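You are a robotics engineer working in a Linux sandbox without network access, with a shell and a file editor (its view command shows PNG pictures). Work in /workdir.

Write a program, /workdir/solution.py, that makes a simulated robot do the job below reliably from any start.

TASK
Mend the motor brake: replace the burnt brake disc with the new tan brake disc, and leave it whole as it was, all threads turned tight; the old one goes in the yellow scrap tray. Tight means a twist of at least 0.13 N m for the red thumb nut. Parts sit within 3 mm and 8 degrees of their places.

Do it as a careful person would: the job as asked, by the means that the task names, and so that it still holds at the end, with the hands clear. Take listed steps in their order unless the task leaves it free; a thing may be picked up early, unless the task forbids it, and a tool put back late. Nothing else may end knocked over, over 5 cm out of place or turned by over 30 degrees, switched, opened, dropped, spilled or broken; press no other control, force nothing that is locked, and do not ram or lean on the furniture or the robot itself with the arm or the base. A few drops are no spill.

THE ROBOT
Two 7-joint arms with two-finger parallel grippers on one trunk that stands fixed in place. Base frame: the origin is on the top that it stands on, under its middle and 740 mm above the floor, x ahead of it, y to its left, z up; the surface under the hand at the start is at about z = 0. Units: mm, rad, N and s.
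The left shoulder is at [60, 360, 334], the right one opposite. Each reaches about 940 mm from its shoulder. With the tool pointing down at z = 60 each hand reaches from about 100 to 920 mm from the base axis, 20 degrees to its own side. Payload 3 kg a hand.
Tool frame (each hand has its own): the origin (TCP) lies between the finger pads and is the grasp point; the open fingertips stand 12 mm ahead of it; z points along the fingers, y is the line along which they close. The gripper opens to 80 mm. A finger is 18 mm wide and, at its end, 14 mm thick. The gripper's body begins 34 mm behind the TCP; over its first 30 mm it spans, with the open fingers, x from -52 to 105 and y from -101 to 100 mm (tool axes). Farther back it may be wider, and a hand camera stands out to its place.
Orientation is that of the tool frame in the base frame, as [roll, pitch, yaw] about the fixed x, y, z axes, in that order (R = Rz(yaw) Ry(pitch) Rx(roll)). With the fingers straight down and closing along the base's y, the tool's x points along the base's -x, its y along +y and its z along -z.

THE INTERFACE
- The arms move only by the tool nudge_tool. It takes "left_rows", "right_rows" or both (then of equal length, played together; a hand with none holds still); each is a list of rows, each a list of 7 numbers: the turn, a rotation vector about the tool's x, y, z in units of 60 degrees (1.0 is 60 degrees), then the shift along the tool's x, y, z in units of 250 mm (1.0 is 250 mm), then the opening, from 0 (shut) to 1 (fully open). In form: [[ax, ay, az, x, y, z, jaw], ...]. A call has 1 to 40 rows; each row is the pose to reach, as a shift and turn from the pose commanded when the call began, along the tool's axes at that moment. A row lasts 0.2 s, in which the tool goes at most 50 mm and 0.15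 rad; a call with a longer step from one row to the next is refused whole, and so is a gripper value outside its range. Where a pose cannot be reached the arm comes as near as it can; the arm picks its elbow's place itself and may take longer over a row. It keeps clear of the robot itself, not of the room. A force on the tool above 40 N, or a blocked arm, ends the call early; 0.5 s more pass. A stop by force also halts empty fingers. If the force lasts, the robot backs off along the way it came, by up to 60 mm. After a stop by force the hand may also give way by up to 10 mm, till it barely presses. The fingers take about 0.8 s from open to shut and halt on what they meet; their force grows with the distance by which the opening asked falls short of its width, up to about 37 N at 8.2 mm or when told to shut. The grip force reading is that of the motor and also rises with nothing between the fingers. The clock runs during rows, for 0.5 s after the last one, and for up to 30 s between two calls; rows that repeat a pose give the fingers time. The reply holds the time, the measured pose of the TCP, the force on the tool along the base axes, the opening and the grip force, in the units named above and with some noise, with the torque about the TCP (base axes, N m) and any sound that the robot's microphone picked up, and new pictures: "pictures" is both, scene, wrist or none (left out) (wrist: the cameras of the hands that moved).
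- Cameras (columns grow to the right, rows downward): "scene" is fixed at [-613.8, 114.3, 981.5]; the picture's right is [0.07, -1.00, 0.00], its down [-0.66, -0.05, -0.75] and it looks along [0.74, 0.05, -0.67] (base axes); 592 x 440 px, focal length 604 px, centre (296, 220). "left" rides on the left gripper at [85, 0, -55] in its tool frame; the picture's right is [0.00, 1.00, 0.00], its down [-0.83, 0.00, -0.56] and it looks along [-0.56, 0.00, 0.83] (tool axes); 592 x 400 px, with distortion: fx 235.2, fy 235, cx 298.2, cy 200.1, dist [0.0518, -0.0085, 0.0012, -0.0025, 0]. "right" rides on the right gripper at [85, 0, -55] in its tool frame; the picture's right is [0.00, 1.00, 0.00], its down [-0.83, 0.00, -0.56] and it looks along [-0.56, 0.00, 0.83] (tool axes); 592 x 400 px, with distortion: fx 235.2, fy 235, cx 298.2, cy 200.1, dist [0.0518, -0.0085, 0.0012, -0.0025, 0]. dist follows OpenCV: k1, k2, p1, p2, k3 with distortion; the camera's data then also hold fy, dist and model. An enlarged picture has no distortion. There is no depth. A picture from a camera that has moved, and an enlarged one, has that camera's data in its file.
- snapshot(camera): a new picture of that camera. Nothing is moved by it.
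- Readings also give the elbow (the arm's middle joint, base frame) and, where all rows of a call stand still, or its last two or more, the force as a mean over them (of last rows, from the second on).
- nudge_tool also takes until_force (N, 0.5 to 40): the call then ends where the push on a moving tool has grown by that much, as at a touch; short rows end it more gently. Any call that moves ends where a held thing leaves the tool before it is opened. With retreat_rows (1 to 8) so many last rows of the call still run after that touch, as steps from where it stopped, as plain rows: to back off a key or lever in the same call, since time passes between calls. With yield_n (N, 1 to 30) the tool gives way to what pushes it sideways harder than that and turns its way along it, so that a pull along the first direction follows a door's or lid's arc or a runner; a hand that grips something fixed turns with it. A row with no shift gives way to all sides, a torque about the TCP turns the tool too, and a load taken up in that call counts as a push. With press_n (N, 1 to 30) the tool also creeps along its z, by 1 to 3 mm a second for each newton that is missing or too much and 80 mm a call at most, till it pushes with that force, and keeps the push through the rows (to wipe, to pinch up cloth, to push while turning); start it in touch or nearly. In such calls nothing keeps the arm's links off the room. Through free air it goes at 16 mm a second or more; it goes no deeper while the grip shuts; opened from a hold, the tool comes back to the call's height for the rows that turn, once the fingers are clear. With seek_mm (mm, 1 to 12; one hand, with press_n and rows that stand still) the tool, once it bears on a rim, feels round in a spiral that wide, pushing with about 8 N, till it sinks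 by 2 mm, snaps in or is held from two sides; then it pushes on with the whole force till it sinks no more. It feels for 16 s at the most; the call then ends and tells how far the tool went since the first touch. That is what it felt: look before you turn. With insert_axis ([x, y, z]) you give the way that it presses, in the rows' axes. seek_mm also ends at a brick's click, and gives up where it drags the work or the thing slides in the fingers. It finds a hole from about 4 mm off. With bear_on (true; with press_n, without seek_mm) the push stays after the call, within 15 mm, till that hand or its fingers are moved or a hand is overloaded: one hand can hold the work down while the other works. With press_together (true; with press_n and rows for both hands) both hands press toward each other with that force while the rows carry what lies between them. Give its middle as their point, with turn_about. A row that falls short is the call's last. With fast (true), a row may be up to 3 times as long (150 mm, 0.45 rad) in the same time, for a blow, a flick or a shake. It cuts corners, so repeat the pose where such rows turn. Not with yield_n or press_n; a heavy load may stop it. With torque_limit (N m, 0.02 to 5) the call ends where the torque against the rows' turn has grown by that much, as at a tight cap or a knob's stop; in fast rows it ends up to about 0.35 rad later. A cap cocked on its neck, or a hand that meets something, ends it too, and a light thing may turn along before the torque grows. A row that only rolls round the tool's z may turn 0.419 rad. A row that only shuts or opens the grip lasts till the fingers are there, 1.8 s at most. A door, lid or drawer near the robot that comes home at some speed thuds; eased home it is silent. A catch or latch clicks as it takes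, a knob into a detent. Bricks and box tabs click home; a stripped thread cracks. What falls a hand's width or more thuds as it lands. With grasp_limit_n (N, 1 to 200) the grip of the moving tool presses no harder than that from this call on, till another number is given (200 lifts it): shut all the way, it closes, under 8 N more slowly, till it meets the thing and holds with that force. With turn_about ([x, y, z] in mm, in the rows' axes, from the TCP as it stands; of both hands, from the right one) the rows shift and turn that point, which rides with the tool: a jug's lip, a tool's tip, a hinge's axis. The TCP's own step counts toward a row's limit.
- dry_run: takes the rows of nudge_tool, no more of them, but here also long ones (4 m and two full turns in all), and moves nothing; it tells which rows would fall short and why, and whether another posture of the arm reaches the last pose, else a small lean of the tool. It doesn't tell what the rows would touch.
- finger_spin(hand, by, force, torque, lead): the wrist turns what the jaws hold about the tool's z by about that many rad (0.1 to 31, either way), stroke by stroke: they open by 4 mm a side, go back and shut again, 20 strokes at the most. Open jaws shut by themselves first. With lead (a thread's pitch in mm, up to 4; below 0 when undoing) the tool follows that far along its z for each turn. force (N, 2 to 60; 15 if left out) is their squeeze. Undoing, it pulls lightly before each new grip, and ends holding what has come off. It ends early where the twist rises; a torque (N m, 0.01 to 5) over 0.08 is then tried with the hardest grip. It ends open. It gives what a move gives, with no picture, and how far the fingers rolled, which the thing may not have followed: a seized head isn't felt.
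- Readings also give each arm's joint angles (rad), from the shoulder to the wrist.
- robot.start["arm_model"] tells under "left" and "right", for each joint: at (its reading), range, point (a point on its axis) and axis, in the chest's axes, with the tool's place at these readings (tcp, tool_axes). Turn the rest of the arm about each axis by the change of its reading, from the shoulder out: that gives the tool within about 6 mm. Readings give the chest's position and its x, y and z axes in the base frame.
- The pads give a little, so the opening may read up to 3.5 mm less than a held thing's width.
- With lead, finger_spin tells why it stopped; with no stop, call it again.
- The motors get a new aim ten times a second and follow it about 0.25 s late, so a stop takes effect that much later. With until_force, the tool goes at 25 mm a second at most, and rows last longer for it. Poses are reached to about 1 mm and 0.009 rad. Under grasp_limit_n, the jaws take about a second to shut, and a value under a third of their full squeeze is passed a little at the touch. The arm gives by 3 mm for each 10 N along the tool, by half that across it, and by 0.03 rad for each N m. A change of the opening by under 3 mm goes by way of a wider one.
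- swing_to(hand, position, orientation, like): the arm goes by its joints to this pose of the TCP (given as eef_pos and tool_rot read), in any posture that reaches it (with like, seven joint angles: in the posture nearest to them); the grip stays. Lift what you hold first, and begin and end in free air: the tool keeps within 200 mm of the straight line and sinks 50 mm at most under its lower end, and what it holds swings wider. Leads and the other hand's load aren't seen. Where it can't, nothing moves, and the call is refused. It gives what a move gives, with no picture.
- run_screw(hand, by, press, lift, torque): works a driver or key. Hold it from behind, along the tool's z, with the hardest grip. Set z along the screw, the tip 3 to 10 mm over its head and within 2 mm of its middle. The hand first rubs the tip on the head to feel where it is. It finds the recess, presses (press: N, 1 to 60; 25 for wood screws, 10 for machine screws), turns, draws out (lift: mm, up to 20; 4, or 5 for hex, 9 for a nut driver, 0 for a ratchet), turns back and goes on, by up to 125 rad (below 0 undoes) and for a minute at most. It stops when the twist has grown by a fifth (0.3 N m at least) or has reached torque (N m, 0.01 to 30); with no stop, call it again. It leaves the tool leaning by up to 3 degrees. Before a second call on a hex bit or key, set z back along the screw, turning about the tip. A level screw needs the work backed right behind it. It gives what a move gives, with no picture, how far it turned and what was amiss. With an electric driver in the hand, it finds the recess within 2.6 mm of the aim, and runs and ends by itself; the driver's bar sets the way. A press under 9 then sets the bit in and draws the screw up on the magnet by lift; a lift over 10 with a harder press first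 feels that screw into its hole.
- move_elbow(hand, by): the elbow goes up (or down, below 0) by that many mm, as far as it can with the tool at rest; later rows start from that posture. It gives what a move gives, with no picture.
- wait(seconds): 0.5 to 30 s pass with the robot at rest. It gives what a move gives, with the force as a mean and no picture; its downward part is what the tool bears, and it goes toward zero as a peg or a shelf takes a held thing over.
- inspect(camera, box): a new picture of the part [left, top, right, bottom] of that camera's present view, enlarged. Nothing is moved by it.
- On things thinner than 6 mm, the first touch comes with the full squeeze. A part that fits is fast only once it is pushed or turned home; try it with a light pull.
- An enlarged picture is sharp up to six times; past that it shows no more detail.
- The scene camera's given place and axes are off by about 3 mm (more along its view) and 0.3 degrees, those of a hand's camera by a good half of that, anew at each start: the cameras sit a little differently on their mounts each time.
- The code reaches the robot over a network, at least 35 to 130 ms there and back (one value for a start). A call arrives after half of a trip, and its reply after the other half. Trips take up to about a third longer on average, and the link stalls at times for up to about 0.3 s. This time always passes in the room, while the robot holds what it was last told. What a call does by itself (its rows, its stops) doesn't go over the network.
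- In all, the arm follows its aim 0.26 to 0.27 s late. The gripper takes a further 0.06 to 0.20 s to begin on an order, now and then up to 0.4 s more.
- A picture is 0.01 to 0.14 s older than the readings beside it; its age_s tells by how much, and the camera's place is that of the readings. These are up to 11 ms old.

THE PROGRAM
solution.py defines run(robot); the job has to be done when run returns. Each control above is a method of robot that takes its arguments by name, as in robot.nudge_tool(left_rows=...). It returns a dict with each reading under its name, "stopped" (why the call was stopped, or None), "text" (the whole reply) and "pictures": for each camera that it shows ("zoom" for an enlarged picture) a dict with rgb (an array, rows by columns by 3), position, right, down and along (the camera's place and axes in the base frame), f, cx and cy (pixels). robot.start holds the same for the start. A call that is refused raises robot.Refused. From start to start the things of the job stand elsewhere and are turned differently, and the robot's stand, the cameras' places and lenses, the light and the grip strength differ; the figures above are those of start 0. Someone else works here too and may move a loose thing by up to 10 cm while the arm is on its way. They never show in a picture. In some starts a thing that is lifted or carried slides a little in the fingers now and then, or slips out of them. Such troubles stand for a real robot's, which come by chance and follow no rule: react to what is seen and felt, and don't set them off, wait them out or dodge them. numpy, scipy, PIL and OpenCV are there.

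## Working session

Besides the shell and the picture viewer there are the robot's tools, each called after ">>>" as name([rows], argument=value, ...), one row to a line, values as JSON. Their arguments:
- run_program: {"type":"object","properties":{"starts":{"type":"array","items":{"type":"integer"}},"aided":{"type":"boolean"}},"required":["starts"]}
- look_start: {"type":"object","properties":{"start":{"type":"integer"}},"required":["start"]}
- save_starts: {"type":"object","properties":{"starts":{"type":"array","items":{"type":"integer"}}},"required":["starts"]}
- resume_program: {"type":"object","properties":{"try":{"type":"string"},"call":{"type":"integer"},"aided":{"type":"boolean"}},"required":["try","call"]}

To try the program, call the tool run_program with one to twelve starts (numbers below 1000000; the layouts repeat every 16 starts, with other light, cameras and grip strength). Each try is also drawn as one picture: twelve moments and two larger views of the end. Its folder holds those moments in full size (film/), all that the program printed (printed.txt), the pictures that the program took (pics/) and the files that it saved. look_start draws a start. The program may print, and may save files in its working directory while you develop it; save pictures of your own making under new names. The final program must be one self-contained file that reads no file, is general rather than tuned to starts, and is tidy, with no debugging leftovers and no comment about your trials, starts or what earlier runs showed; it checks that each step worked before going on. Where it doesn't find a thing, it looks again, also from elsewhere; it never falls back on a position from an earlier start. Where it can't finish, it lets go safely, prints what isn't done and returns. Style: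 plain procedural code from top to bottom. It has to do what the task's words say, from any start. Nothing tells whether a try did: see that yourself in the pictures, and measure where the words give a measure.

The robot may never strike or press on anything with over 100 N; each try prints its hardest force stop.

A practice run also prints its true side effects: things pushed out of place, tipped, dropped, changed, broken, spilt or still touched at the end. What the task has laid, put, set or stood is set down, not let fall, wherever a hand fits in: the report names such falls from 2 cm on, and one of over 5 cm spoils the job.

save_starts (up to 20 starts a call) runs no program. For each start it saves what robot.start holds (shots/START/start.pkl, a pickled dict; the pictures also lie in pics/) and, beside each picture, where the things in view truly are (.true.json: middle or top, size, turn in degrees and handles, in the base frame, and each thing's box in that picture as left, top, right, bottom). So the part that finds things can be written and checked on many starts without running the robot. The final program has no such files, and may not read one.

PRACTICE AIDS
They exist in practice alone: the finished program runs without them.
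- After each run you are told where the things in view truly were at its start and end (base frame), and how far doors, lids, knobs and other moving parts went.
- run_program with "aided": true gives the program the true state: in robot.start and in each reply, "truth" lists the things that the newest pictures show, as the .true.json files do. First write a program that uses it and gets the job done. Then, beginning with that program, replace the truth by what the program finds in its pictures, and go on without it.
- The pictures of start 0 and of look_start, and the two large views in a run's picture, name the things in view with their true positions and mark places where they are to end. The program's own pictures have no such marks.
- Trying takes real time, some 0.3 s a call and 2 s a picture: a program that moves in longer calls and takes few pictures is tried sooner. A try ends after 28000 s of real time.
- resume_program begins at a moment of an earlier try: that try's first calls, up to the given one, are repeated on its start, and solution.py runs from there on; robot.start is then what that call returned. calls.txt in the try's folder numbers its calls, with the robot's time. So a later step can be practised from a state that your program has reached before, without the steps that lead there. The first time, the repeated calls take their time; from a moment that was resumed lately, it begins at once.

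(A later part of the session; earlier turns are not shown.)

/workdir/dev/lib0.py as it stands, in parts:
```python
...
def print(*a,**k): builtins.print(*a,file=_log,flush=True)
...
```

View /workdir/pics/m.png

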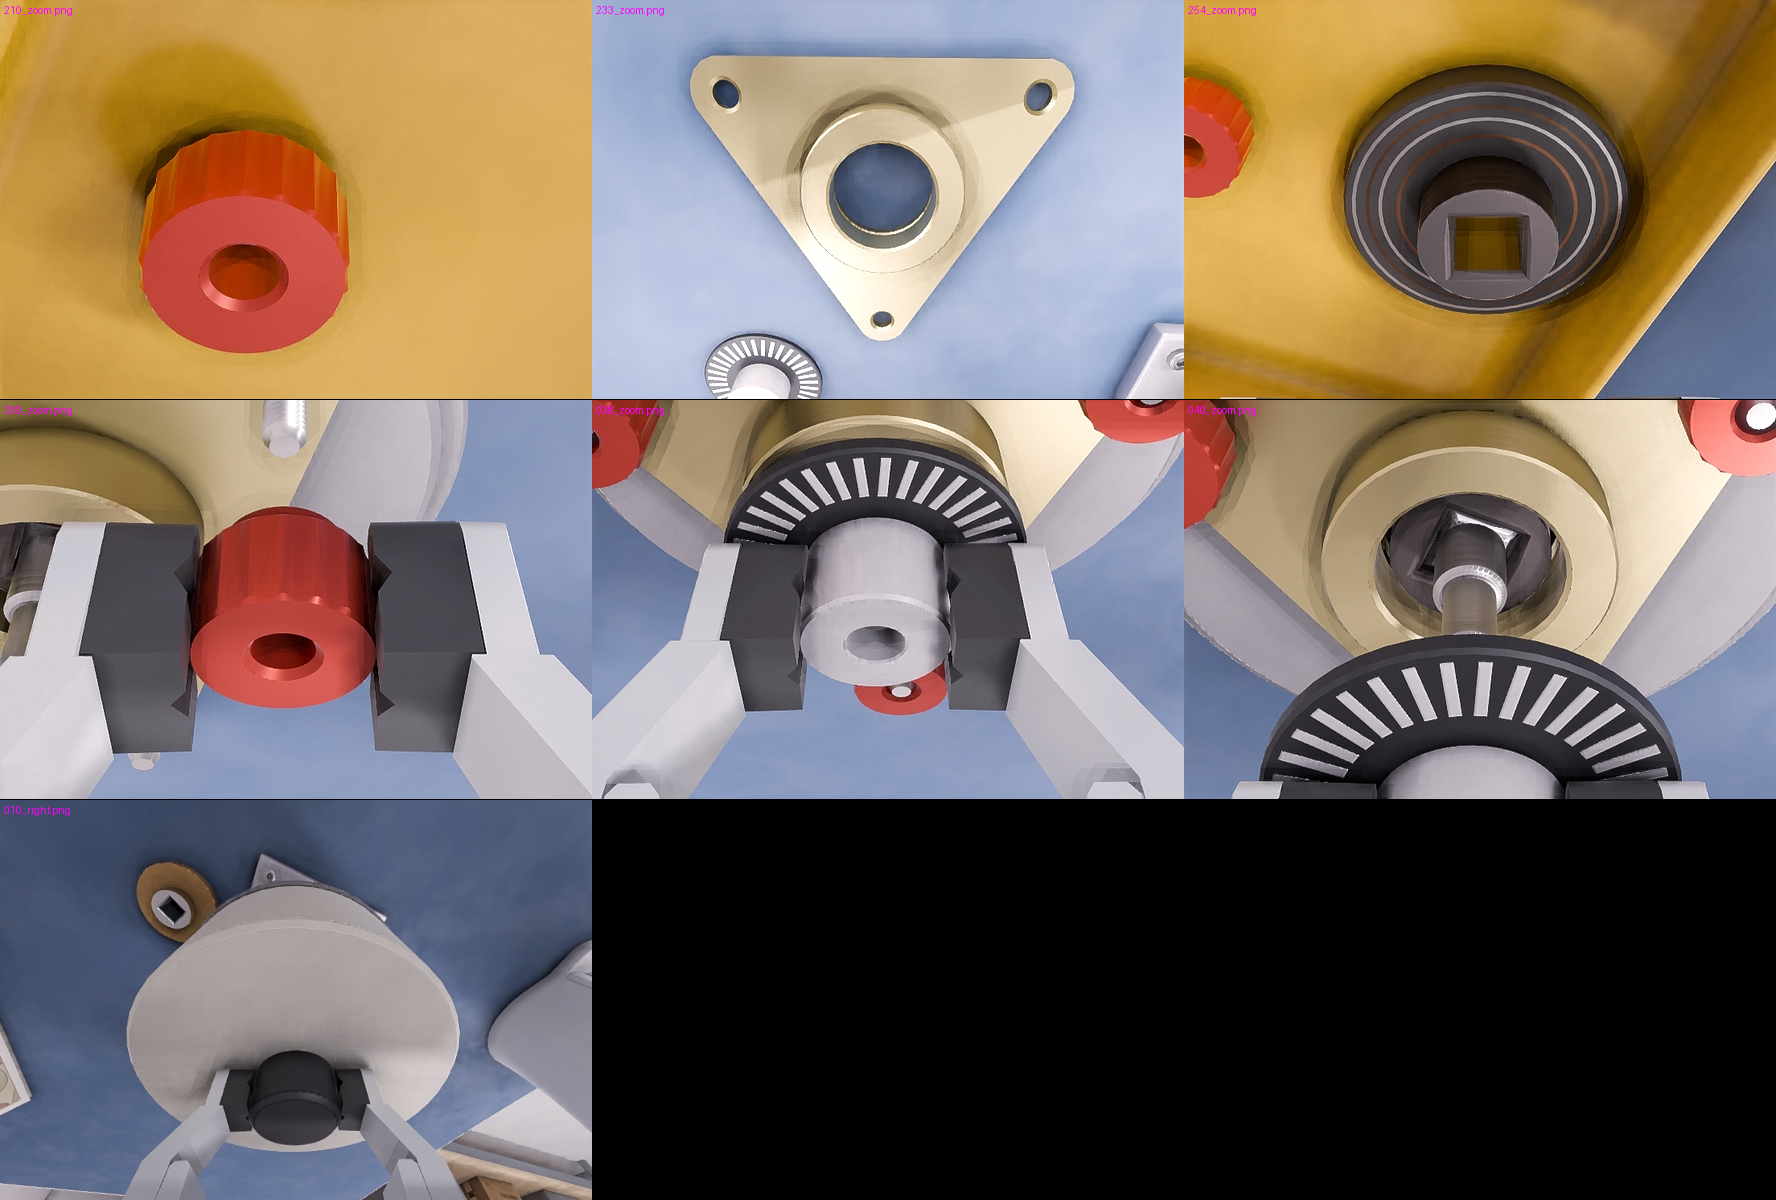

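```bash
cd /workdir; cat > dev/fit0.py <<'E'
import numpy as np, cv2, pickle, json
from scipy.optimize import least_squares
from scipy.spatial.transform import Rotation as Rot
from PIL import Image
def load(f):
    if f.endswith('.pkl'): return pickle.load(open(f,'rb'))
    j=json.load(open(f[:-4]+'.json')); j={k:(np.array(v) if isinstance(v,list) else v) for k,v in j.items()}
    j['rgb']=np.array(Image.open(f).convert('RGB')); return j
def rz(a): return Rot.from_euler('z',a).as_matrix()
def frame(pic,fix):
    A=np.column_stack([pic['right'],pic['down'],pic['along']])
    return pic['position']+A@fix[:3], A@Rot.from_rotvec(fix[3:]).as_matrix()
def project(pic,P,fix):
    c,A=frame(pic,fix); d=(P-c)@A
    x,y=d[...,0]/d[...,2],d[...,1]/d[...,2]
    if 'dist' in pic:
        k1,k2,p1,p2,k3=pic['dist']; r2=x*x+y*y; g=1+k1*r2+k2*r2*r2
        x,y=x*g+2*p1*x*y+p2*(r2+2*x*x), y*g+p1*(r2+2*y*y)+2*p2*x*y
    return np.stack([pic['f']*x+pic['cx'],pic.get('fy',pic['f'])*y+pic['cy']],-1)
def chan(pic,name):
    r,g,b=cv2.GaussianBlur(pic['rgb'].astype(np.float32),(0,0),1.0).transpose(2,0,1)
    if name=='red': return (r-g)/(r+g+30)
    if name=='warm': return (r-b)/(r+b+30)
    if name=='cool': return (b-r)/(r+b+30)
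    if name=='light': return np.log(r+g+b+60)/3
    if name=='dark': return -np.log(r+g+b+60)/3
def ring(r,z0,z1,ch,at=(0,0),n=72):
    a=np.arange(n)*2*np.pi/n; N=np.stack([np.cos(a),np.sin(a),0*a],1)
    return (N*r+[*at,0],N,z0,z1,ch)
def tri(r,z0,z1,ch):
    P=[];N=[]
    for k in range(3):
        n=rz(np.pi/3+k*2*np.pi/3)
        for t in np.linspace(-42,42,30): P.append(n@[24.5+r,t,0]); N.append(n[:,0])
    return (np.array(P),np.array(N),z0,z1,ch)
def pts(cur,R,p,eye):
    P,N,z0,z1,ch=cur; e=R.T@(eye-p)
    near=((e-P)*N).sum(1)>0
    Q=P+np.outer(np.where(near,z0,z1),[0,0,1]); return Q@R.T+p,N@R.T,np.cross([0,0,1],N)@R.T
def fit(pics,build,x0,sig,reaches=(3,2,1,.7,.7),show=None):
    x=np.array(x0,float); x0=x.copy(); sig=np.array(sig,float)
    for reach in reaches:
        curs,R,p,fix=build(x); obs=[]
        for pic in pics:
            eye=frame(pic,fix)[0]
            for i,cur in enumerate(curs):
                P,N,T=pts(cur,R,p,eye); u=project(pic,P,fix); t=project(pic,P+T*.1,fix)-u; t/=np.linalg.norm(t,axis=1)[:,None]
                n=t[:,::-1]*[1,-1]; n*=np.sign(((project(pic,P+N*.1,fix)-u)*n).sum(1))[:,None]
                sc=pic['f']/((P-eye)@pic['along']).mean()
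                s=np.linspace(-1,1,41)*max(reach*sc,3)
                G=(u[:,None]+s[None,:,None]*n[:,None]).astype(np.float32)
                v=cv2.remap(chan(pic,cur[4]),G[...,0],G[...,1],cv2.INTER_LINEAR,borderValue=np.nan)
                d=(v[:,:-2]-v[:,2:])/(s[2]-s[0]); ok=np.isfinite(d).all(1); d=np.nan_to_num(d)
                k=d.argmax(1); m=d.max(1); w=np.clip(d-.6*m[:,None],0,None)*(abs(np.arange(39)-k[:,None])<=8)
                off=(w*s[1:-1]).sum(1)/(w.sum(1)+1e-9); ok&=(m>.008)&(k>0)&(k<38)
                obs.append((pic,i,ok,u+off[:,None]*n,n,sc))
        def res(x):
            curs,R,p,fix=build(x); out=[]
            for pic,i,ok,q,n,sc in obs:
                u=project(pic,pts(curs[i],R,p,frame(pic,fix)[0])[0],fix)
                out.append(((u-q)*n).sum(1)[ok]/sc/(.15*max(1,reach)))
            return np.concatenate(out+[(x-x0)/sig])
        o=least_squares(res,x,loss='cauchy',x_scale=sig); x=o.x
    r=o.fun[:-len(x)]*.15
    if show:
        curs,R,p,fix=build(x); ims={}
        for pic,i,ok,q,n,sc in obs:
            im=ims.setdefault(id(pic),pic['rgb'].copy())
            for a in project(pic,pts(curs[i],R,p,frame(pic,fix)[0])[0],fix): cv2.circle(im,tuple(np.round(a).astype(int).tolist()),1,(0,255,0),-1)
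        Image.fromarray(np.hstack([i[:399] for i in ims.values()])).save(show)
    return x,np.median(abs(r)),(abs(r)<.35).mean(),len(r),np.sqrt(np.diag(np.linalg.inv(o.jac.T@o.jac)))
E
cat > /tmp/t1.py <<'E'
import sys; sys.path.insert(0,'/workdir/dev')
from fit0 import *
np.set_printoptions(precision=3,suppress=True,linewidth=160)
import glob
N=[load(f) for f in sorted(glob.glob('runs/011_start0/nuts_*.pkl'))]
def b(x): return [ring(x[3],x[4],105,'red',(x[5]*np.cos(a),x[5]*np.sin(a)),48) for a in (0,2*np.pi/3,4*np.pi/3)],rz(x[2]),np.array([x[0],x[1],0]),x[6:]
r=fit(N,b,[293,187,-np.pi/4,10,94,49,0,0,0,0,0,0],[9,9,.1,1,3,1,1.7,1.7,1.7,.003,.003,.003],show='pics/a.png'); print(r)
W=[load(f) for f in sorted(glob.glob('runs/014_start0/wheel_*.pkl'))]
def b(x): return [ring(x[2],x[3],x[4],'warm')],np.eye(3),np.array([x[0],x[1],0]),x[5:]
r=fit(W,b,[450,330,24,0,2,0,0,0,0,0,0],[9,9,1,1,1,1.7,1.7,1.7,.003,.003,.003],show='pics/b.png'); print(r)
for w in W: print(w['position'],w['along'],w['cx'],w['cy'],w['f'])
E
python3 /tmp/t1.py
```

```text
(array([293.859, 187.627,  -0.786,   9.643,  95.178,  48.738,   1.356,  -0.318,   0.972,   0.003,   0.002,   0.   ]), np.float64(0.14061910964965066), np.float64(0.8015665796344648), 383, array([0.021, 0.025, 0.003, 0.146, 0.21 , 0.729, 0.262, 0.56 , 1.782, 0.002, 0.002, 0.003]))
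(array([450.037, 330.377,  23.767,   0.453,   1.76 ,   1.327,  -1.057,   1.904,   0.002,  -0.   ,   0.007]), np.float64(0.06876614582161936), np.float64(0.985781990521327), 422, array([0.024, 0.019, 0.113, 0.219, 0.249, 0.312, 0.601, 0.511, 0.004, 0.002, 0.002]))
[387.6 330.4 133.1] [ 0.567  0.001 -0.824] 292.0 317.5 913.8
[401.7 278.7 135.1] [ 0.387  0.409 -0.826] 294.1 278.3 949.6
[513.5 321.4 133.5] [-0.56   0.082 -0.825] 293.9 315.4 927.3
[512.1 301.2 134.9] [-0.49   0.193 -0.85 ] 329.8 246.1 949.6
[505.5 300.7 137.5] [-0.45   0.195 -0.871] 337.8 246.1 949.6
[415.6 240.3 110.3] [ 0.281  0.73  -0.623] 295.9 320.8 923.1
```

View /workdir/pics/a.png

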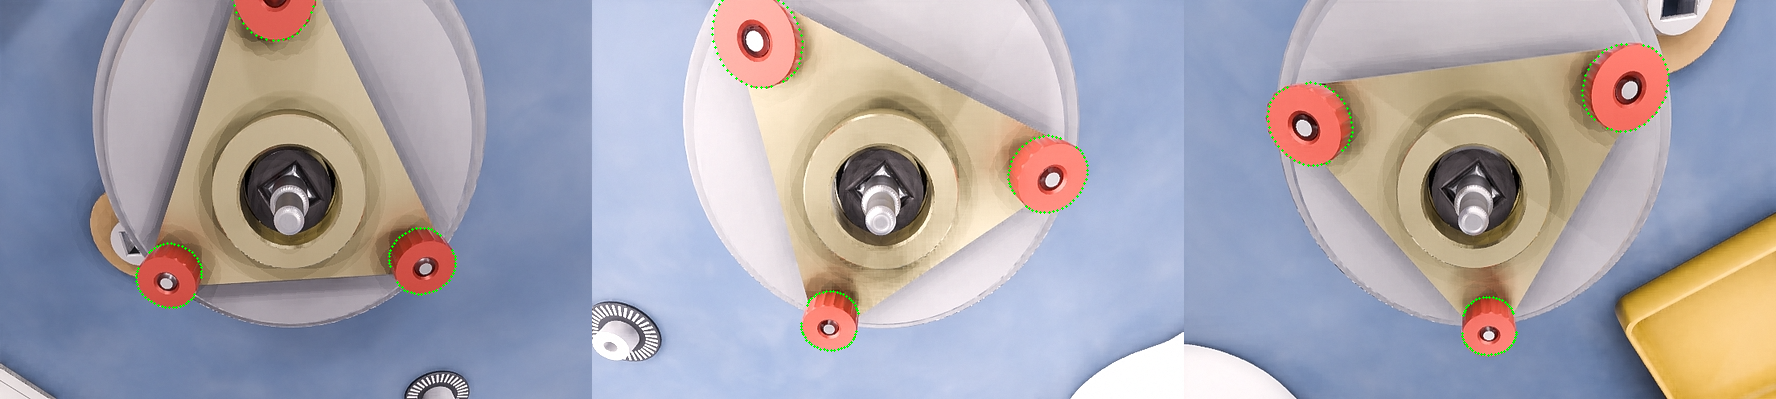

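```bash
cd /workdir; cat runs/013_start0/pics/210_zoom.json; echo; cat runs/013_start0/calls.txt | sed -n '228,280p' | cut -c1-150; grep -h -A12 -i "truly\|true" runs/013_start0/*.txt | head -40 | cut -c1-220
```

```text
{"position": [194.1, -103.7, 121.7], "right": [-0.9325, 0.3611, 0.0032], "down": [0.3009, 0.772, 0.56], "along": [0.1998, 0.5231, -0.8285], "f": 1422.7, "cx": 305.7, "cy": 133.7, "age_s": 0.016}
228 486.0 s inspect
229 487.6 s nudge_tool
230 487.8 s inspect
231 490.4 s nudge_tool
232 490.6 s inspect
```

```bash
cd /workdir; cat >> dev/fit0.py <<'E'
def fitj(build,x0,sig,reaches=(3,2,1,.7,.7),show=None,cols=4):
    x=np.array(x0,float); x0=x.copy(); sig=np.array(sig,float)
    for reach in reaches:
        items,fix=build(x); obs=[]
        for pic,cur,R,p in items:
            eye=frame(pic,fix)[0]
            P,N,T=pts(cur,R,p,eye); u=project(pic,P,fix); t=project(pic,P+T*.1,fix)-u; t/=np.linalg.norm(t,axis=1)[:,None]
            n=t[:,::-1]*[1,-1]; n*=np.sign(((project(pic,P+N*.1,fix)-u)*n).sum(1))[:,None]
            sc=pic['f']/((P-eye)@pic['along']).mean()
            s=np.linspace(-1,1,41)*max(reach*sc,3)
            G=(u[:,None]+s[None,:,None]*n[:,None]).astype(np.float32)
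            v=cv2.remap(chan(pic,cur[4]),G[...,0],G[...,1],cv2.INTER_LINEAR,borderValue=np.nan)
            d=(v[:,:-2]-v[:,2:])/(s[2]-s[0]); ok=np.isfinite(d).all(1); d=np.nan_to_num(d)
            k=d.argmax(1); m=d.max(1); w=np.clip(d-.6*m[:,None],0,None)*(abs(np.arange(39)-k[:,None])<=8)
            off=(w*s[1:-1]).sum(1)/(w.sum(1)+1e-9); ok&=(m>.008)&(k>0)&(k<38)
            obs.append((ok,u+off[:,None]*n,n,sc))
        def each(x):
            items,fix=build(x)
            return [((project(pic,pts(cur,R,p,frame(pic,fix)[0])[0],fix)-q)*n).sum(1)[ok]/sc for (pic,cur,R,p),(ok,q,n,sc) in zip(items,obs)]
        def res(x):
            e=np.concatenate(each(x))/(.15*max(1,reach))
            return np.concatenate([np.sign(e)*np.sqrt(np.log1p(e*e))*.5,(x-x0)/sig])
        o=least_squares(res,x,x_scale=sig,max_nfev=12); x=o.x
    if show:
        items,fix=build(x); ims={}
        for pic,cur,R,p in items:
            im=ims.setdefault(id(pic),cv2.copyMakeBorder(pic['rgb'],0,400-len(pic['rgb']),0,592-pic['rgb'].shape[1],0))
            for a in project(pic,pts(cur,R,p,frame(pic,fix)[0])[0],fix): cv2.circle(im,tuple(np.round(a).astype(int).tolist()),1,(0,255,0),-1)
        L=list(ims.values()); L+=[0*L[0]]*(-len(L)%cols)
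        Image.fromarray(np.vstack([np.hstack(L[i:i+cols]) for i in range(0,len(L),cols)])).save(show)
    return x,np.sqrt(np.diag(np.linalg.inv(o.jac.T@o.jac))),[(round(float(np.median(abs(e))),2),len(e)) for e in each(x)]
E
cat > /tmp/t2.py <<'E'
import sys; sys.path.insert(0,'/workdir/dev')
from fit0 import *
np.set_printoptions(precision=3,suppress=True,linewidth=160)
import glob
G=lambda s:[load(f) for f in sorted(glob.glob(s))]
N=G('runs/011_start0/nuts_*.pkl'); W=G('runs/014_start0/wheel_*.pkl'); D=G('runs/013_start0/new_*.pkl'); PB=G('runs/013_start0/plate_*.pkl'); PD=G('runs/013_start0/platedown_*.pkl'); O=G('runs/013_start0/old_*.pkl')
V=dict(fx=(0,1.7),fy=(0,1.7),fz=(0,1.7),ax=(0,.003),ay=(0,.003),az=(0,.003),bx=(293.5,9),by=(187.4,9),ba=(-np.pi/4,.1),nr=(9.7,1),nz0=(94,2),nz1=(105,1),sr=(49,1),
 wx=(450,9),wy=(330,9),wr=(24,1),wz0=(0,.05),wz1=(2,1),whr=(11,1),whz=(17,1),dx=(360,9),dy=(115,9),dr=(28,1),dz=(8,1),dhr=(13,1),dhz=(19,1),
 px=(293.5,9),py=(187.4,9),pa=(-np.pi/4,.1),tr=(8,2),pz0=(86,1),pt=(5,1),qx=(480,9),qy=(240,9),qa=(2.44,.2),ox=(293.5,9),oy=(187.4,9),oz=(86,2))
K=list(V)
def b(x):
    v=dict(zip(K,x)); I=[]; E=np.eye(3); g=lambda a,b:np.array([v[a],v[b],0])
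    for p in N: I+=[(p,ring(v['nr'],v['nz0'],v['nz1'],'red',(v['sr']*np.cos(a),v['sr']*np.sin(a)),48),rz(v['ba']),g('bx','by')) for a in (0,2*np.pi/3,4*np.pi/3)]
    for p in W: I+=[(p,ring(v['wr'],v['wz0'],v['wz1'],'warm'),E,g('wx','wy')),(p,ring(v['whr'],v['wz1'],v['whz'],'light'),E,g('wx','wy'))]
    for p in D: I+=[(p,ring(v['dr'],0,v['dz'],'warm'),E,g('dx','dy')),(p,ring(v['dhr'],v['dhz'],v['dhz'],'cool'),E,g('dx','dy'))]
    for p in PB: I+=[(p,tri(v['tr'],v['pz0'],v['pz0']+v['pt'],'warm'),rz(v['pa']),g('px','py'))]
    for p in PD: I+=[(p,tri(v['tr'],0,v['pt'],'warm'),rz(v['qa']),g('qx','qy'))]
    for p in O: I+=[(p,ring(v['dr'],v['oz']-v['dz'],v['oz'],'dark'),E,g('ox','oy'))]
    return I,x[:6]
x,s,e=fitj(b,[V[k][0] for k in K],[V[k][1] for k in K],show='pics/a.png',cols=5)
print('; '.join(f'{k} {a:.4g}±{c:.2g}' for k,a,c in zip(K,x,s))); print(e)
E
time python3 /tmp/t2.py
```

```text
fx 0.732±0.094; fy -0.8073±0.17; fz 1.139±0.33; ax 0.003909±0.00084; ay 0.004334±0.00068; az 0.006953±0.00093; bx 293.8±0.033; by 187.7±0.037; ba -0.7915±0.0012; nr 9.75±0.058; nz0 93.25±0.3; nz1 103.2±0.27; sr 49.3±0.19; wx 450±0.025; wy 330.4±0.024; wr 23.84±0.062; wz0 0.005797±0.049; wz1 1.79±0.19; whr 10.84±0.041; whz 16.1±0.14; dx 359.5±0.047; dy 115.4±0.049; dr 27.93±0.1; dz 7.527±0.43; dhr 12.99±0.042; dhz 18.58±0.3; px 293.5±0.032; py 187.8±0.032; pa -0.7921±0.0013; tr 9.011±0.13; pz0 85.59±0.15; pt 4.544±0.3; qx 480.6±0.058; qy 239.9±0.057; qa 2.429±0.0017; ox 293.6±0.043; oy 187.8±0.039; oz 84.9±0.28
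[(0.08, 48), (0.1, 48), (0.19, 20), (0.14, 34), (0.21, 48), (0.09, 47), (0.16, 45), (0.21, 47), (0.29, 48), (0.11, 72), (0.09, 72), (0.11, 72), (0.08, 66), (0.08, 72), (0.06, 64), (0.08, 72), (0.05, 67), (0.09, 72), (0.16, 67), (0.11, 62), (0.16, 70), (0.06, 72), (0.06, 72), (0.06, 72), (0.03, 72), (0.09, 85), (0.06, 90), (0.06, 90), (0.03, 90), (0.06, 68), (0.15, 66), (0.08, 61)]
real	0m9.681s
user	0m14.894s
sys	0m0.180s
```

View /workdir/pics/a.png

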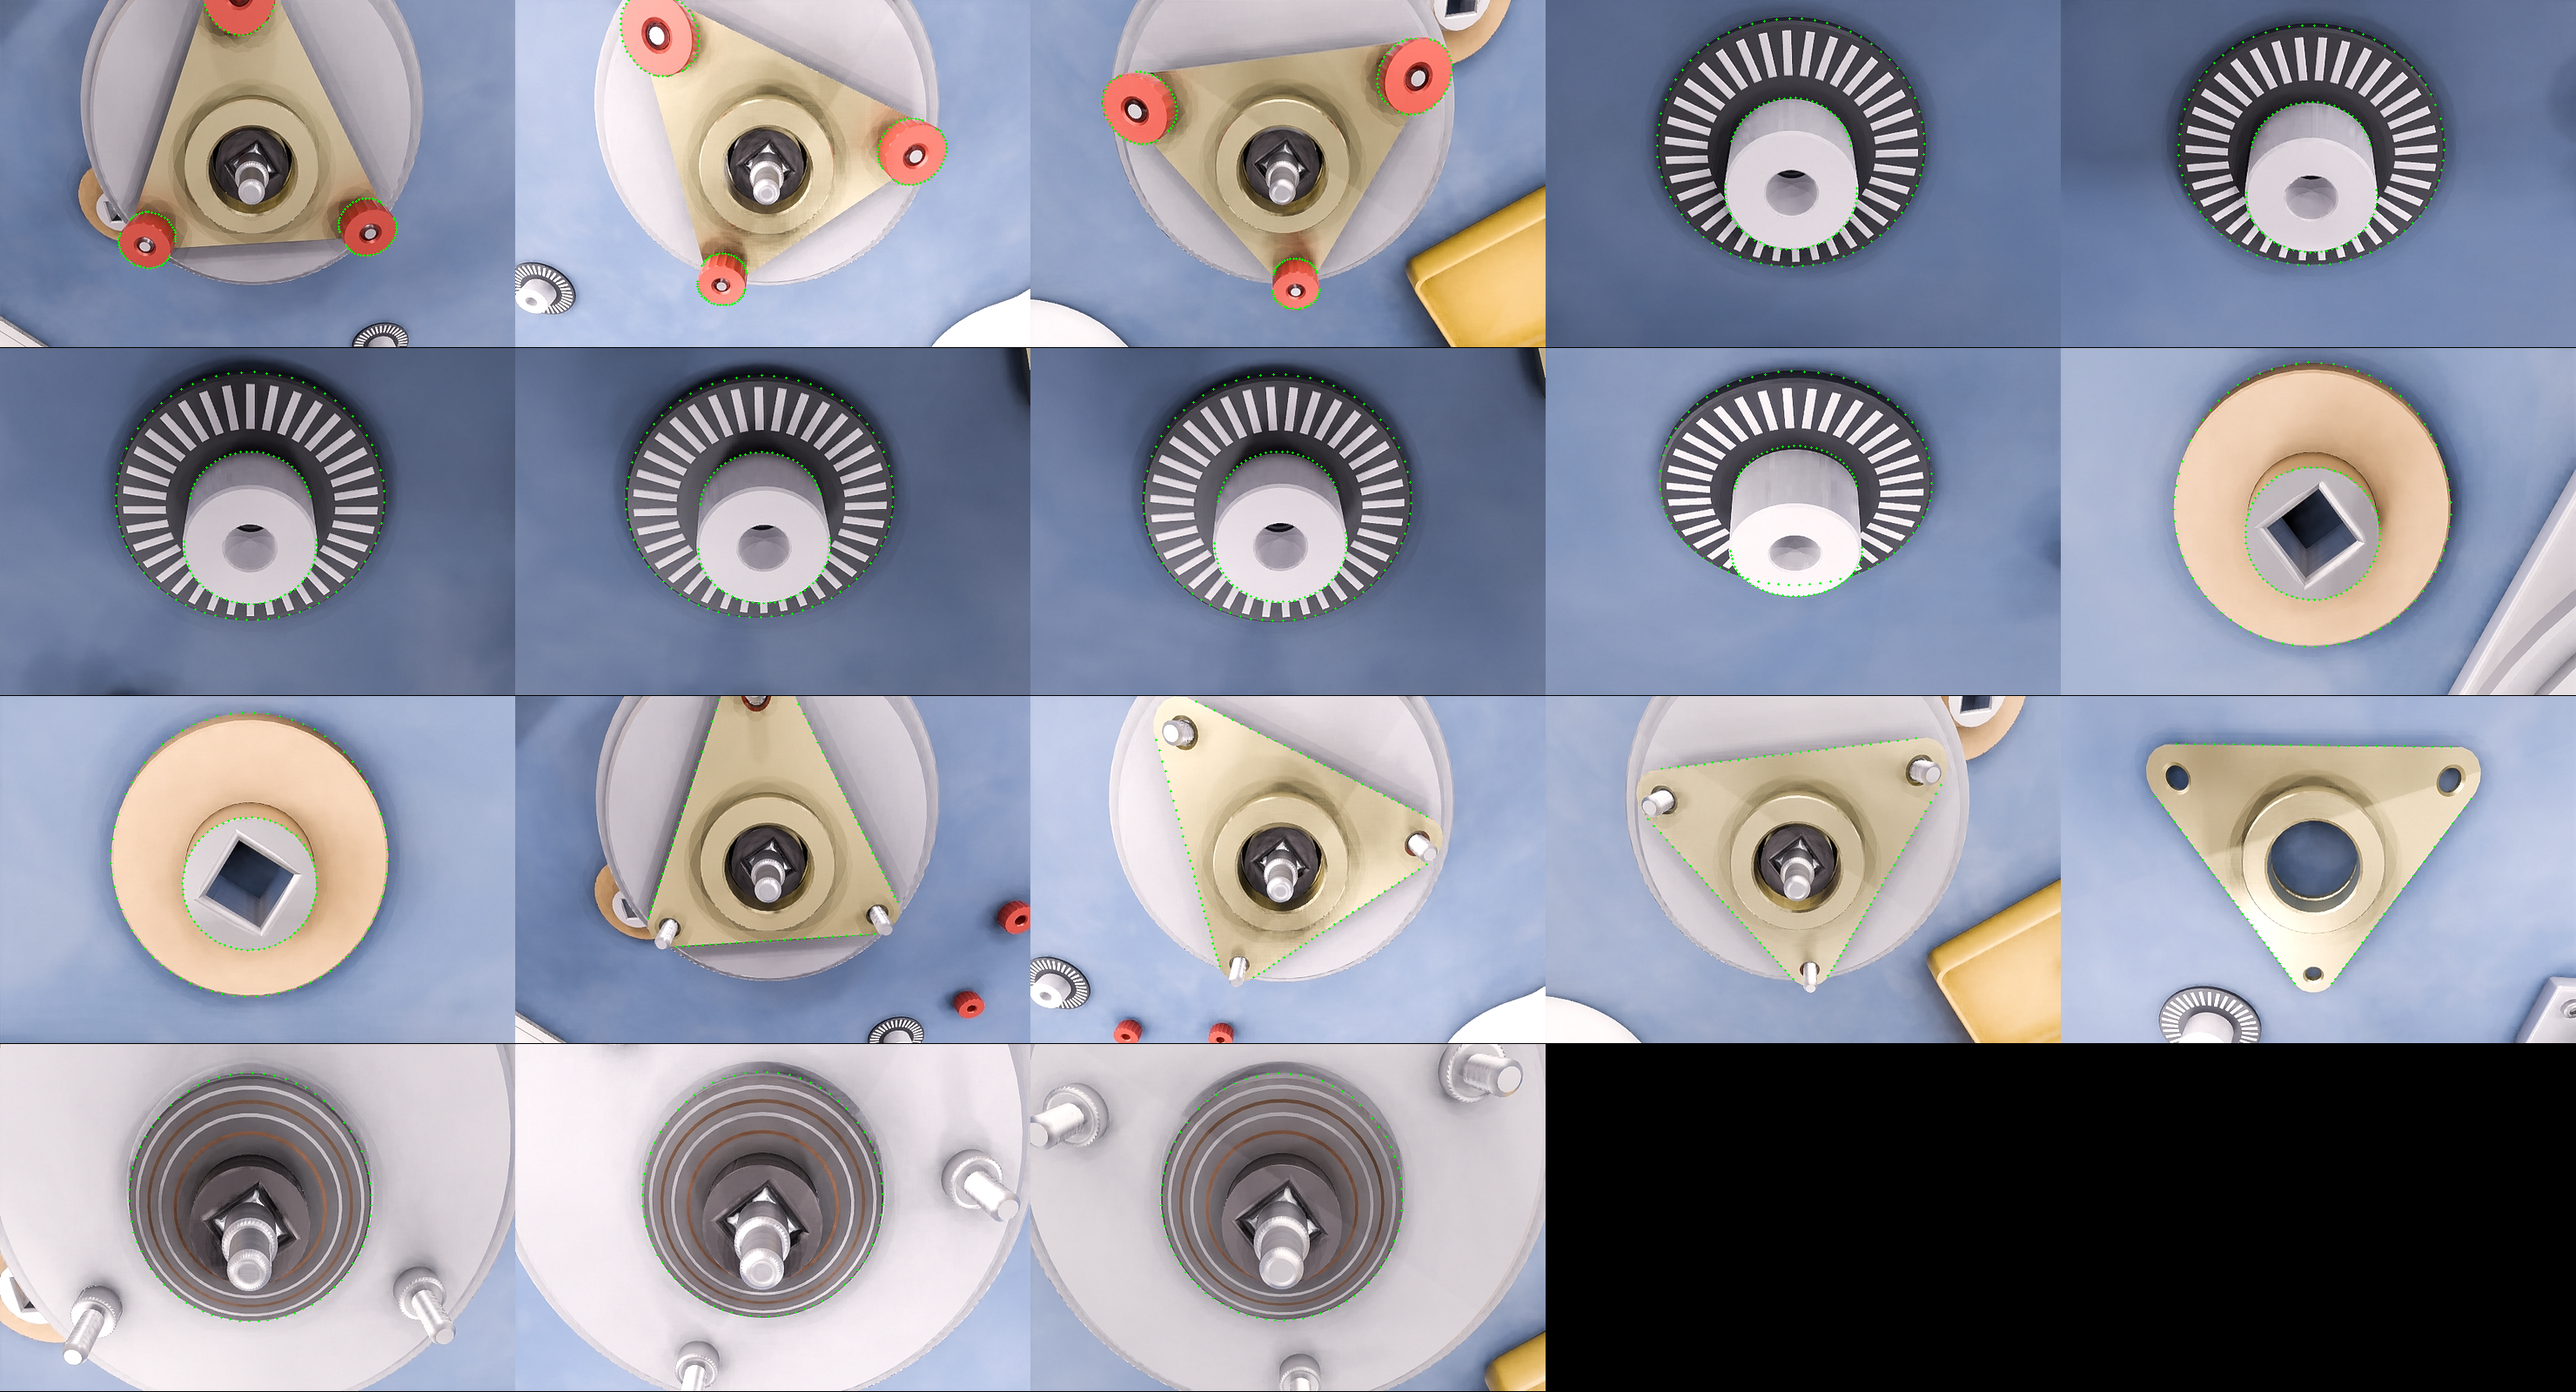

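```bash
cd /workdir; cat > solution.py <<'E'
import numpy as np, pickle
from scipy.spatial.transform import Rotation
now={}
def note(r): now.update(r); return r
def wrap(a,period=2*np.pi): return (a+period/2)%period-period/2
def axes(yaw,lean): return Rotation.from_euler('z',yaw).as_matrix()@np.diag([-1.,1,-1])@Rotation.from_euler('y',lean).as_matrix()
def tool(): return np.array(now['right_eef_pos'],float),Rotation.from_euler('xyz',now['right_tool_rot']).as_matrix()
def bearing(p): return np.arctan2(p[1]+360,p[0]-60)
def hand():
    p,R=tool(); mid=bearing(p)+.79
    return np.array([*p,mid+wrap(np.arctan2(-R[0,1],R[1,1])-mid),np.arctan2(R[2,0],-R[2,2])])
def path(goals,step,turn):
    out=[]; a=hand()
    for b in map(np.array,goals):
        n=int(max(np.linalg.norm(b[:3]-a[:3])/step,np.linalg.norm(b[3:]-a[3:])/turn))+1
        out+=[a+(b-a)*k/n for k in range(1,n+1)]; a=b
    return out
def rows(poses,jaw):
    p,R=tool()
    return [[*Rotation.from_matrix(R.T@axes(*q[3:])).as_rotvec()/(np.pi/3),*R.T@(q[:3]-p)/250,jaw/80] for q in poses]
def move(robot,*goals):
    P=path(goals,40,.13)
    for i in range(0,len(P),40):
        r=note(robot.nudge_tool(right_rows=rows(P[i:i+40],80)))
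        if r['stopped']: print('stop',r['stopped'])
def run(robot):
    log=open('log.txt','w'); note(robot.start); T={}
    note(robot.nudge_tool(left_rows=[[0,0,0,0,0,-.16*k,1] for k in (1,2,3)],right_rows=[[0,0,0,0,0,-.08*k,1] for k in (1,2,3)]))
    r=note(robot.swing_to(hand='left',position=[20,840,620],orientation=[np.pi,0,1.65-np.pi],like=[-1.65,0,0,1.2,0,1.2,0]))
    print(r['text'],file=log)
    L=[]
    for c in [(300,-120,520,.8),(380,80,500,.7),(250,80,520,1.2),(170,160,500,1.35)]:
        p=np.array(c[:3])-axes(c[3],.595)@[85,0,-55]
        move(robot,[*p,c[3],.595]); r=robot.snapshot(camera='right'); L.append(r['pictures']['right'])
        print(np.round(p-now['right_eef_pos']),now['right_elbow'],file=log)
        t=r['truth']; t=t['things'] if isinstance(t,dict) else t
        T.update({x['name']:x for x in t})
    pickle.dump((L,T),open('survey.pkl','wb')); robot.snapshot(camera='scene')
    B=T['brake cover']['centre']; D=T['tan brake disc']['centre']; Y=T['brk scrap'].get('centre') or T['brk scrap']['top']
    move(robot,[B[0],B[1],260,bearing(B),0])
    print('B',B,'D',D,'Y',Y,file=log)
    for name,X,z,leans in(('disc',D,22,(0,.3,-.3,.55,-.55)),('tray',Y,25,(0,))):
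        for lean in leans:
            s=''
            for rel in np.arange(-1.75,3.4,.35):
                yaw=bearing(X)+rel
                P=path([[B[0],B[1],220,yaw,lean],[X[0],X[1],160,yaw,lean],[X[0],X[1],z,yaw,lean]],100,.5)
                d=robot.dry_run(right_rows=rows(P,40))
                ok='every row is in reach' in d['text']; s+='o' if ok else '.'
                if not ok and lean==0 and abs(rel)<.1: print('   ',d['text'][:600],file=log)
            print(name,lean,s,file=log,flush=True)
            if s.count('o')>8: break
E
```

```text
(no output)
```

>>> run_program(starts=[1,2,3,4,7,10,11,12,13,14,15,5], aided=true)

```text
start 1: the program ran to its end; ended at 19 s after 102 calls; force stops 0; side effects: none; picture: runs/016_start1/film.png
truly, at the start (base frame, mm): tan brake disc middle [112.0, 230.0, 10.0], turned -65.0 degrees; brake cover middle [223.0, 117.0, 112.0], turned -135.0 degrees; brk scrap top [131.0, -74.0, 4.0], turned -135.0 degrees; leaflet middle [653.0, 84.0, 133.0], turned -142.0 degrees
truly, at the end (base frame, mm): tan brake disc middle [112.0, 230.0, 10.0], turned -65.0 degrees; brake cover middle [223.0, 117.0, 112.0], turned -135.0 degrees; brk scrap top [131.0, -74.0, 4.0], turned -135.0 degrees; yellow scrap tray middle [131.0, -74.0, 15.0], turned -135.0 degrees

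start 2: the program ran to its end; ended at 18 s after 42 calls; force stops 0; side effects: none; picture: runs/016_start2/film.png
truly, at the start (base frame, mm): tan brake disc middle [177.0, 133.0, 10.0], turned 14.0 degrees; brake cover middle [293.0, 187.0, 112.0], turned -135.0 degrees; brk scrap top [202.0, -4.0, 4.0], turned -135.0 degrees; leaflet middle [589.0, 151.0, 133.0], turned -129.0 degrees
truly, at the end (base frame, mm): tan brake disc middle [177.0, 133.0, 10.0], turned 14.0 degrees; brake cover middle [293.0, 187.0, 112.0], turned -135.0 degrees; brk scrap top [202.0, -4.0, 4.0], turned -135.0 degrees; yellow scrap tray middle [202.0, -4.0, 15.0], turned -135.0 degrees; wing nut middle [356.0, -16.0, 10.0], turned -147.0 degrees; leaflet middle [589.0, 151.0, 133.0], turned -129.0 degrees

start 3: the program ran to its end; ended at 26 s after 102 calls; force stops 0; side effects: none; picture: runs/016_start3/film.png
truly, at the start (base frame, mm): tan brake disc middle [167.0, 204.0, 10.0], turned 75.0 degrees; brake cover middle [223.0, 117.0, 112.0], turned -135.0 degrees; brk scrap top [131.0, -74.0, 4.0], turned -135.0 degrees; leaflet middle [523.0, 116.0, 133.0], turned -139.0 degrees
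truly, at the end (base frame, mm): tan brake disc middle [167.0, 204.0, 10.0], turned 75.0 degrees; brake cover middle [223.0, 117.0, 112.0], turned -135.0 degrees; brk scrap top [131.0, -74.0, 4.0], turned -135.0 degrees; wing nut middle [285.0, -87.0, 10.0], turned -147.0 degrees; yellow scrap tray middle [131.0, -74.0, 15.0], turned -135.0 degrees; leaflet middle [523.0, 116.0, 133.0], turned -139.0 degrees

start 4: the program ran to its end; ended at 15 s after 42 calls; force stops 0; side effects: none; picture: runs/016_start4/film.png
truly, at the start (base frame, mm): tan brake disc middle [288.0, 318.0, 10.0], turned 154.0 degrees; brake cover middle [293.0, 187.0, 112.0], turned -135.0 degrees; brk scrap top [88.0, 135.0, 4.0], turned 87.0 degrees; leaflet middle [705.0, 84.0, 133.0], turned -138.0 degrees
truly, at the end (base frame, mm): tan brake disc middle [288.0, 318.0, 10.0], turned 154.0 degrees; brake cover middle [293.0, 187.0, 112.0], turned -135.0 degrees; brk scrap top [88.0, 135.0, 4.0], turned 87.0 degrees; yellow scrap tray middle [88.0, 135.0, 15.0], turned 87.0 degrees

start 7: the program ran to its end; ended at 25 s after 102 calls; force stops 0; side effects: none; picture: runs/016_start7/film.png
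truly, at the start (base frame, mm): tan brake disc middle [112.0, 202.0, 10.0], turned -87.0 degrees; brake cover middle [293.0, 187.0, 112.0], turned -135.0 degrees; leaflet middle [724.0, 210.0, 133.0], turned -124.0 degrees
truly, at the end (base frame, mm): tan brake disc middle [112.0, 202.0, 10.0], turned -87.0 degrees; brake cover middle [293.0, 187.0, 112.0], turned -135.0 degrees; yellow scrap tray middle [202.0, -4.0, 15.0], turned -135.0 degrees

start 10: the program ran to its end; ended at 18 s after 102 calls; force stops 0; side effects: none; picture: runs/016_start10/film.png
truly, at the start (base frame, mm): tan brake disc middle [74.0, 201.0, 10.0], turned 17.0 degrees; brake cover middle [223.0, 117.0, 112.0], turned -135.0 degrees; brk scrap top [131.0, -74.0, 4.0], turned -135.0 degrees; leaflet middle [560.0, -37.0, 133.0], turned -138.0 degrees
truly, at the end (base frame, mm): tan brake disc middle [74.0, 201.0, 10.0], turned 17.0 degrees; brake cover middle [223.0, 117.0, 112.0], turned -135.0 degrees; brk scrap top [131.0, -74.0, 4.0], turned -135.0 degrees; wing nut middle [285.0, -87.0, 10.0], turned -147.0 degrees; yellow scrap tray middle [131.0, -74.0, 15.0], turned -135.0 degrees; leaflet middle [560.0, -37.0, 133.0], turned -138.0 degrees

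start 11: the program ran to its end; ended at 15 s after 42 calls; force stops 0; side effects: none; picture: runs/016_start11/film.png
truly, at the start (base frame, mm): tan brake disc middle [98.0, 140.0, 10.0], turned 27.0 degrees; brake cover middle [223.0, 117.0, 112.0], turned -135.0 degrees; brk scrap top [164.0, -28.0, 4.0], turned 140.0 degrees; leaflet middle [600.0, 63.0, 133.0], turned -142.0 degrees
truly, at the end (base frame, mm): tan brake disc middle [98.0, 140.0, 10.0], turned 27.0 degrees; brake cover middle [223.0, 117.0, 112.0], turned -135.0 degrees; brk scrap top [164.0, -28.0, 4.0], turned 140.0 degrees; yellow scrap tray middle [164.0, -28.0, 15.0], turned 140.0 degrees; wing nut middle [285.0, -87.0, 10.0], turned -147.0 degrees; leaflet middle [600.0, 63.0, 133.0], turned -142.0 degrees

start 12: the program ran to its end; ended at 19 s after 102 calls; force stops 0; side effects: none; picture: runs/016_start12/film.png
truly, at the start (base frame, mm): tan brake disc middle [4.0, 173.0, 10.0], turned 74.0 degrees; brake cover middle [223.0, 117.0, 112.0], turned -135.0 degrees; brk scrap top [131.0, -74.0, 4.0], turned -135.0 degrees; leaflet middle [524.0, 154.0, 133.0], turned -133.0 degrees
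truly, at the end (base frame, mm): tan brake disc middle [4.0, 173.0, 10.0], turned 74.0 degrees; brake cover middle [223.0, 117.0, 112.0], turned -135.0 degrees; brk scrap top [131.0, -74.0, 4.0], turned -135.0 degrees; yellow scrap tray middle [131.0, -74.0, 15.0], turned -135.0 degrees; leaflet middle [524.0, 154.0, 133.0], turned -133.0 degrees

start 13: the program ran to its end; ended at 21 s after 102 calls; force stops 0; side effects: none; picture: runs/016_start13/film.png
truly, at the start (base frame, mm): tan brake disc middle [96.0, 211.0, 10.0], turned -176.0 degrees; brake cover middle [293.0, 187.0, 112.0], turned -135.0 degrees; brk scrap top [193.0, 32.0, 4.0], turned -155.0 degrees; leaflet middle [695.0, 112.0, 133.0], turned -122.0 degrees; wing nut middle [356.0, -16.0, 10.0], turned -147.0 degrees
truly, at the end (base frame, mm): tan brake disc middle [96.0, 211.0, 10.0], turned -176.0 degrees; brake cover middle [293.0, 187.0, 112.0], turned -135.0 degrees; brk scrap top [193.0, 32.0, 4.0], turned -155.0 degrees; yellow scrap tray middle [193.0, 32.0, 15.0], turned -155.0 degrees; wing nut middle [356.0, -16.0, 10.0], turned -147.0 degrees; leaflet middle [695.0, 112.0, 133.0], turned -122.0 degrees

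start 14: the program ran to its end; ended at 18 s after 102 calls; force stops 0; side effects: none; picture: runs/016_start14/film.png
truly, at the start (base frame, mm): tan brake disc middle [19.0, 165.0, 10.0], turned 80.0 degrees; brake cover middle [223.0, 117.0, 112.0], turned -135.0 degrees; brk scrap top [131.0, -74.0, 4.0], turned -135.0 degrees; leaflet middle [526.0, 49.0, 133.0], turned -120.0 degrees; wing nut middle [285.0, -87.0, 10.0], turned -147.0 degrees
truly, at the end (base frame, mm): tan brake disc middle [19.0, 165.0, 10.0], turned 80.0 degrees; brake cover middle [223.0, 117.0, 112.0], turned -135.0 degrees; brk scrap top [131.0, -74.0, 4.0], turned -135.0 degrees; yellow scrap tray middle [131.0, -74.0, 15.0], turned -135.0 degrees; wing nut middle [285.0, -87.0, 10.0], turned -147.0 degrees; leaflet middle [526.0, 49.0, 133.0], turned -120.0 degrees

start 15: the program ran to its end; ended at 19 s after 102 calls; force stops 0; side effects: none; picture: runs/016_start15/film.png
truly, at the start (base frame, mm): tan brake disc middle [167.0, 199.0, 10.0], turned -157.0 degrees; brake cover middle [223.0, 117.0, 112.0], turned -135.0 degrees; brk scrap top [131.0, -74.0, 4.0], turned -135.0 degrees; leaflet middle [621.0, 229.0, 133.0], turned -145.0 degrees
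truly, at the end (base frame, mm): tan brake disc middle [167.0, 199.0, 10.0], turned -157.0 degrees; brake cover middle [223.0, 117.0, 112.0], turned -135.0 degrees; brk scrap top [131.0, -74.0, 4.0], turned -135.0 degrees; yellow scrap tray middle [131.0, -74.0, 15.0], turned -135.0 degrees; leaflet middle [621.0, 229.0, 133.0], turned -145.0 degrees

start 5: the program ran to its end; ended at 18 s after 42 calls; force stops 0; side effects: none; picture: runs/016_start5/film.png
truly, at the start (base frame, mm): tan brake disc middle [341.0, -14.0, 10.0], turned 106.0 degrees; brake cover middle [225.0, 90.0, 112.0], turned -90.0 degrees; brk scrap top [120.0, -109.0, 4.0], turned 92.0 degrees; leaflet middle [516.0, 367.0, 133.0], turned -78.0 degrees; wing nut middle [413.0, -10.0, 10.0], turned -102.0 degrees
truly, at the end (base frame, mm): tan brake disc middle [341.0, -14.0, 10.0], turned 106.0 degrees; brake cover middle [225.0, 90.0, 112.0], turned -90.0 degrees; wing nut middle [413.0, -10.0, 10.0], turned -102.0 degrees; yellow scrap tray middle [120.0, -109.0, 15.0], turned 92.0 degrees; leaflet middle [516.0, 367.0, 133.0], turned -78.0 degrees
```

```bash
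cd /workdir; head -c 1500 runs/016_start1/log.txt; for s in 1 2 3 4 5 7 10 11 12 13 14 15; do echo "== $s"; grep -E "^(B|disc|tray)" runs/016_start$s/log.txt; done; grep -h "^   " runs/016_start{1,12,13}/log.txt | cut -c1-600
```

```text
time: 4.3
left_eef_pos: [19.9, 840.0, 619.7]
left_tool_rot: [-3.138, 0.0, -1.492]
left_contact_force: [-0.4, -0.8, 1.4]
left_wrist_torque: [0.04, 0.01, 0.03]
left_grip_width: 79.7
left_grip_force: 0.0
left_joint angles: [-1.635, -0.136, -0.019, 1.475, 0.002, 1.803, -0.003]
left_elbow: [58.0, 401.6, 654.7]
right_eef_pos: [553.9, 83.2, 389.0]
right_tool_rot: [3.141, 0.0, 3.141]
right_contact_force: [-0.5, 0.2, -0.2]
right_wrist_torque: [-0.01, -0.02, 0.01]
right_grip_width: 80.0
right_grip_force: 0.0
right_joint angles: [0.663, 0.34, 0.084, 1.464, -0.028, 1.339, 0.749]
right_elbow: [202.7, -242.4, 602.7]
chest position: [0.2, -0.0, 334.2]
chest axes: [[1.0, 0.0001, 0.0], [-0.0001, 1.0, 0.0], [0.0, 0.0, 1.0]]
[-1.  1. -1.] [74.9, -334.0, 655.9]
[ 2. -1.  2.] [222.3, -188.8, 559.4]
[ 1.  0. -2.] [148.7, -210.2, 613.3]
[-4.  2.  0.] [142.2, -146.2, 569.0]
B [223.0, 117.0, 112.0] D [112.0, 230.0, 10.0] Y [131.0, -74.0, 4.0]
    right hand would fall short: row 4, 5 (row 4: the arm would meet the robot's body; short by 18.0 mm and 0.0 rad; no clear posture reaches the last pose from here; it does with the tool turned by [0.401, 0.332, 0.0] rad about the base axes)
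disc 0 ...............
disc 0.3 ...............
disc -0.3 ...............
disc 0.55 ...............
disc -0.55 .....oooo......
tray 0 ooooooooooo..o.
== 1
B [223.0, 117.0, 112.0] D [112.0, 230.0, 10.0] Y [131.0, -74.0, 4.0]
disc 0 ...............
disc 0.3 ...............
disc -0.3 ...............
disc 0.55 ...............
disc -0.55 .....oooo......
tray 0 ooooooooooo..o.
== 2
B [293.0, 187.0, 112.0] D [177.0, 133.0, 10.0] Y [202.0, -4.0, 4.0]
disc 0 oooooooooooooo.
tray 0 oooooooooooooo.
== 3
B [223.0, 117.0, 112.0] D [167.0, 204.0, 10.0] Y [131.0, -74.0, 4.0]
disc 0 oo...oooooo....
disc 0.3 oo...........o.
disc -0.3 ....ooooooo....
disc 0.55 oo...........o.
disc -0.55 ....ooooooo....
tray 0 .ooo.o.oo......
== 4
B [293.0, 187.0, 112.0] D [288.0, 318.0, 10.0] Y [88.0, 135.0, 4.0]
disc 0 oooooooooooooo.
tray 0 .ooooooooooooo.
== 5
B [225.0, 90.0, 112.0] D [341.0, -14.0, 10.0] Y [120.0, -109.0, 4.0]
disc 0 ooooooooooooooo
tray 0 ooooooooooooo..
== 7
B [293.0, 187.0, 112.0] D [112.0, 202.0, 10.0] Y [202.0, -4.0, 4.0]
disc 0 ....oooo.......
disc 0.3 .............o.
disc -0.3 ....ooooo......
disc 0.55 o............oo
disc -0.55 ....oooooo.....
tray 0 oooooooooooooo.
== 10
B [223.0, 117.0, 112.0] D [74.0, 201.0, 10.0] Y [131.0, -74.0, 4.0]
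disc 0 ....ooo........
disc 0.3 ...............
disc -0.3 ....oooo.......
disc 0.55 ............oo.
disc -0.55 ...oo.ooo......
tray 0 .o.o...o.oooo..
== 11
B [223.0, 117.0, 112.0] D [98.0, 140.0, 10.0] Y [164.0, -28.0, 4.0]
disc 0 oooooooooooooo.
tray 0 oooooooooooooo.
== 12
B [223.0, 117.0, 112.0] D [4.0, 173.0, 10.0] Y [131.0, -74.0, 4.0]
disc 0 ...............
disc 0.3 ...o...........
disc -0.3 ...............
disc 0.55 ...............
disc -0.55 .......o.......
tray 0 oooo...oo.o....
== 13
B [293.0, 187.0, 112.0] D [96.0, 211.0, 10.0] Y [193.0, 32.0, 4.0]
disc 0 ....o..........
disc 0.3 ...............
disc -0.3 ....ooooo......
disc 0.55 ...............
disc -0.55 ....ooooo......
tray 0 oooooooooooooo.
== 14
B [223.0, 117.0, 112.0] D [19.0, 165.0, 10.0] Y [131.0, -74.0, 4.0]
disc 0 .......o.......
disc 0.3 ...ooo.........
disc -0.3 ........o......
disc 0.55 ...............
disc -0.55 .......oo......
tray 0 .oo.ooo.o......
== 15
B [223.0, 117.0, 112.0] D [167.0, 199.0, 10.0] Y [131.0, -74.0, 4.0]
disc 0 oo...oooooo....
disc 0.3 oo......o....o.
disc -0.3 o...ooooooo....
disc 0.55 ooo..........o.
disc -0.55 ....oooooooo...
tray 0 ..o............
    right hand would fall short: row 4, 5 (row 4: the arm would meet the robot's body; short by 18.0 mm and 0.0 rad; no clear posture reaches the last pose from here; it does with the tool turned by [0.401, 0.332, 0.0] rad about the base axes)
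    right hand would fall short: row 4 (row 4: the arm would meet the robot's body; short by 9.0 mm and 0.0 rad; another posture of the arm reaches the last pose)
    right hand would fall short: row 6 (row 6: the arm would meet the robot's body; short by 8.0 mm and 0.0 rad; another posture of the arm reaches the last pose)
    right hand would fall short: row 5, 6 (row 5: the arm would meet the robot's body; short by 20.0 mm and 0.0 rad; no clear posture reaches the last pose from here; it does with the tool turned by [0.017, 0.262, 0.0] rad about the base axes)
```

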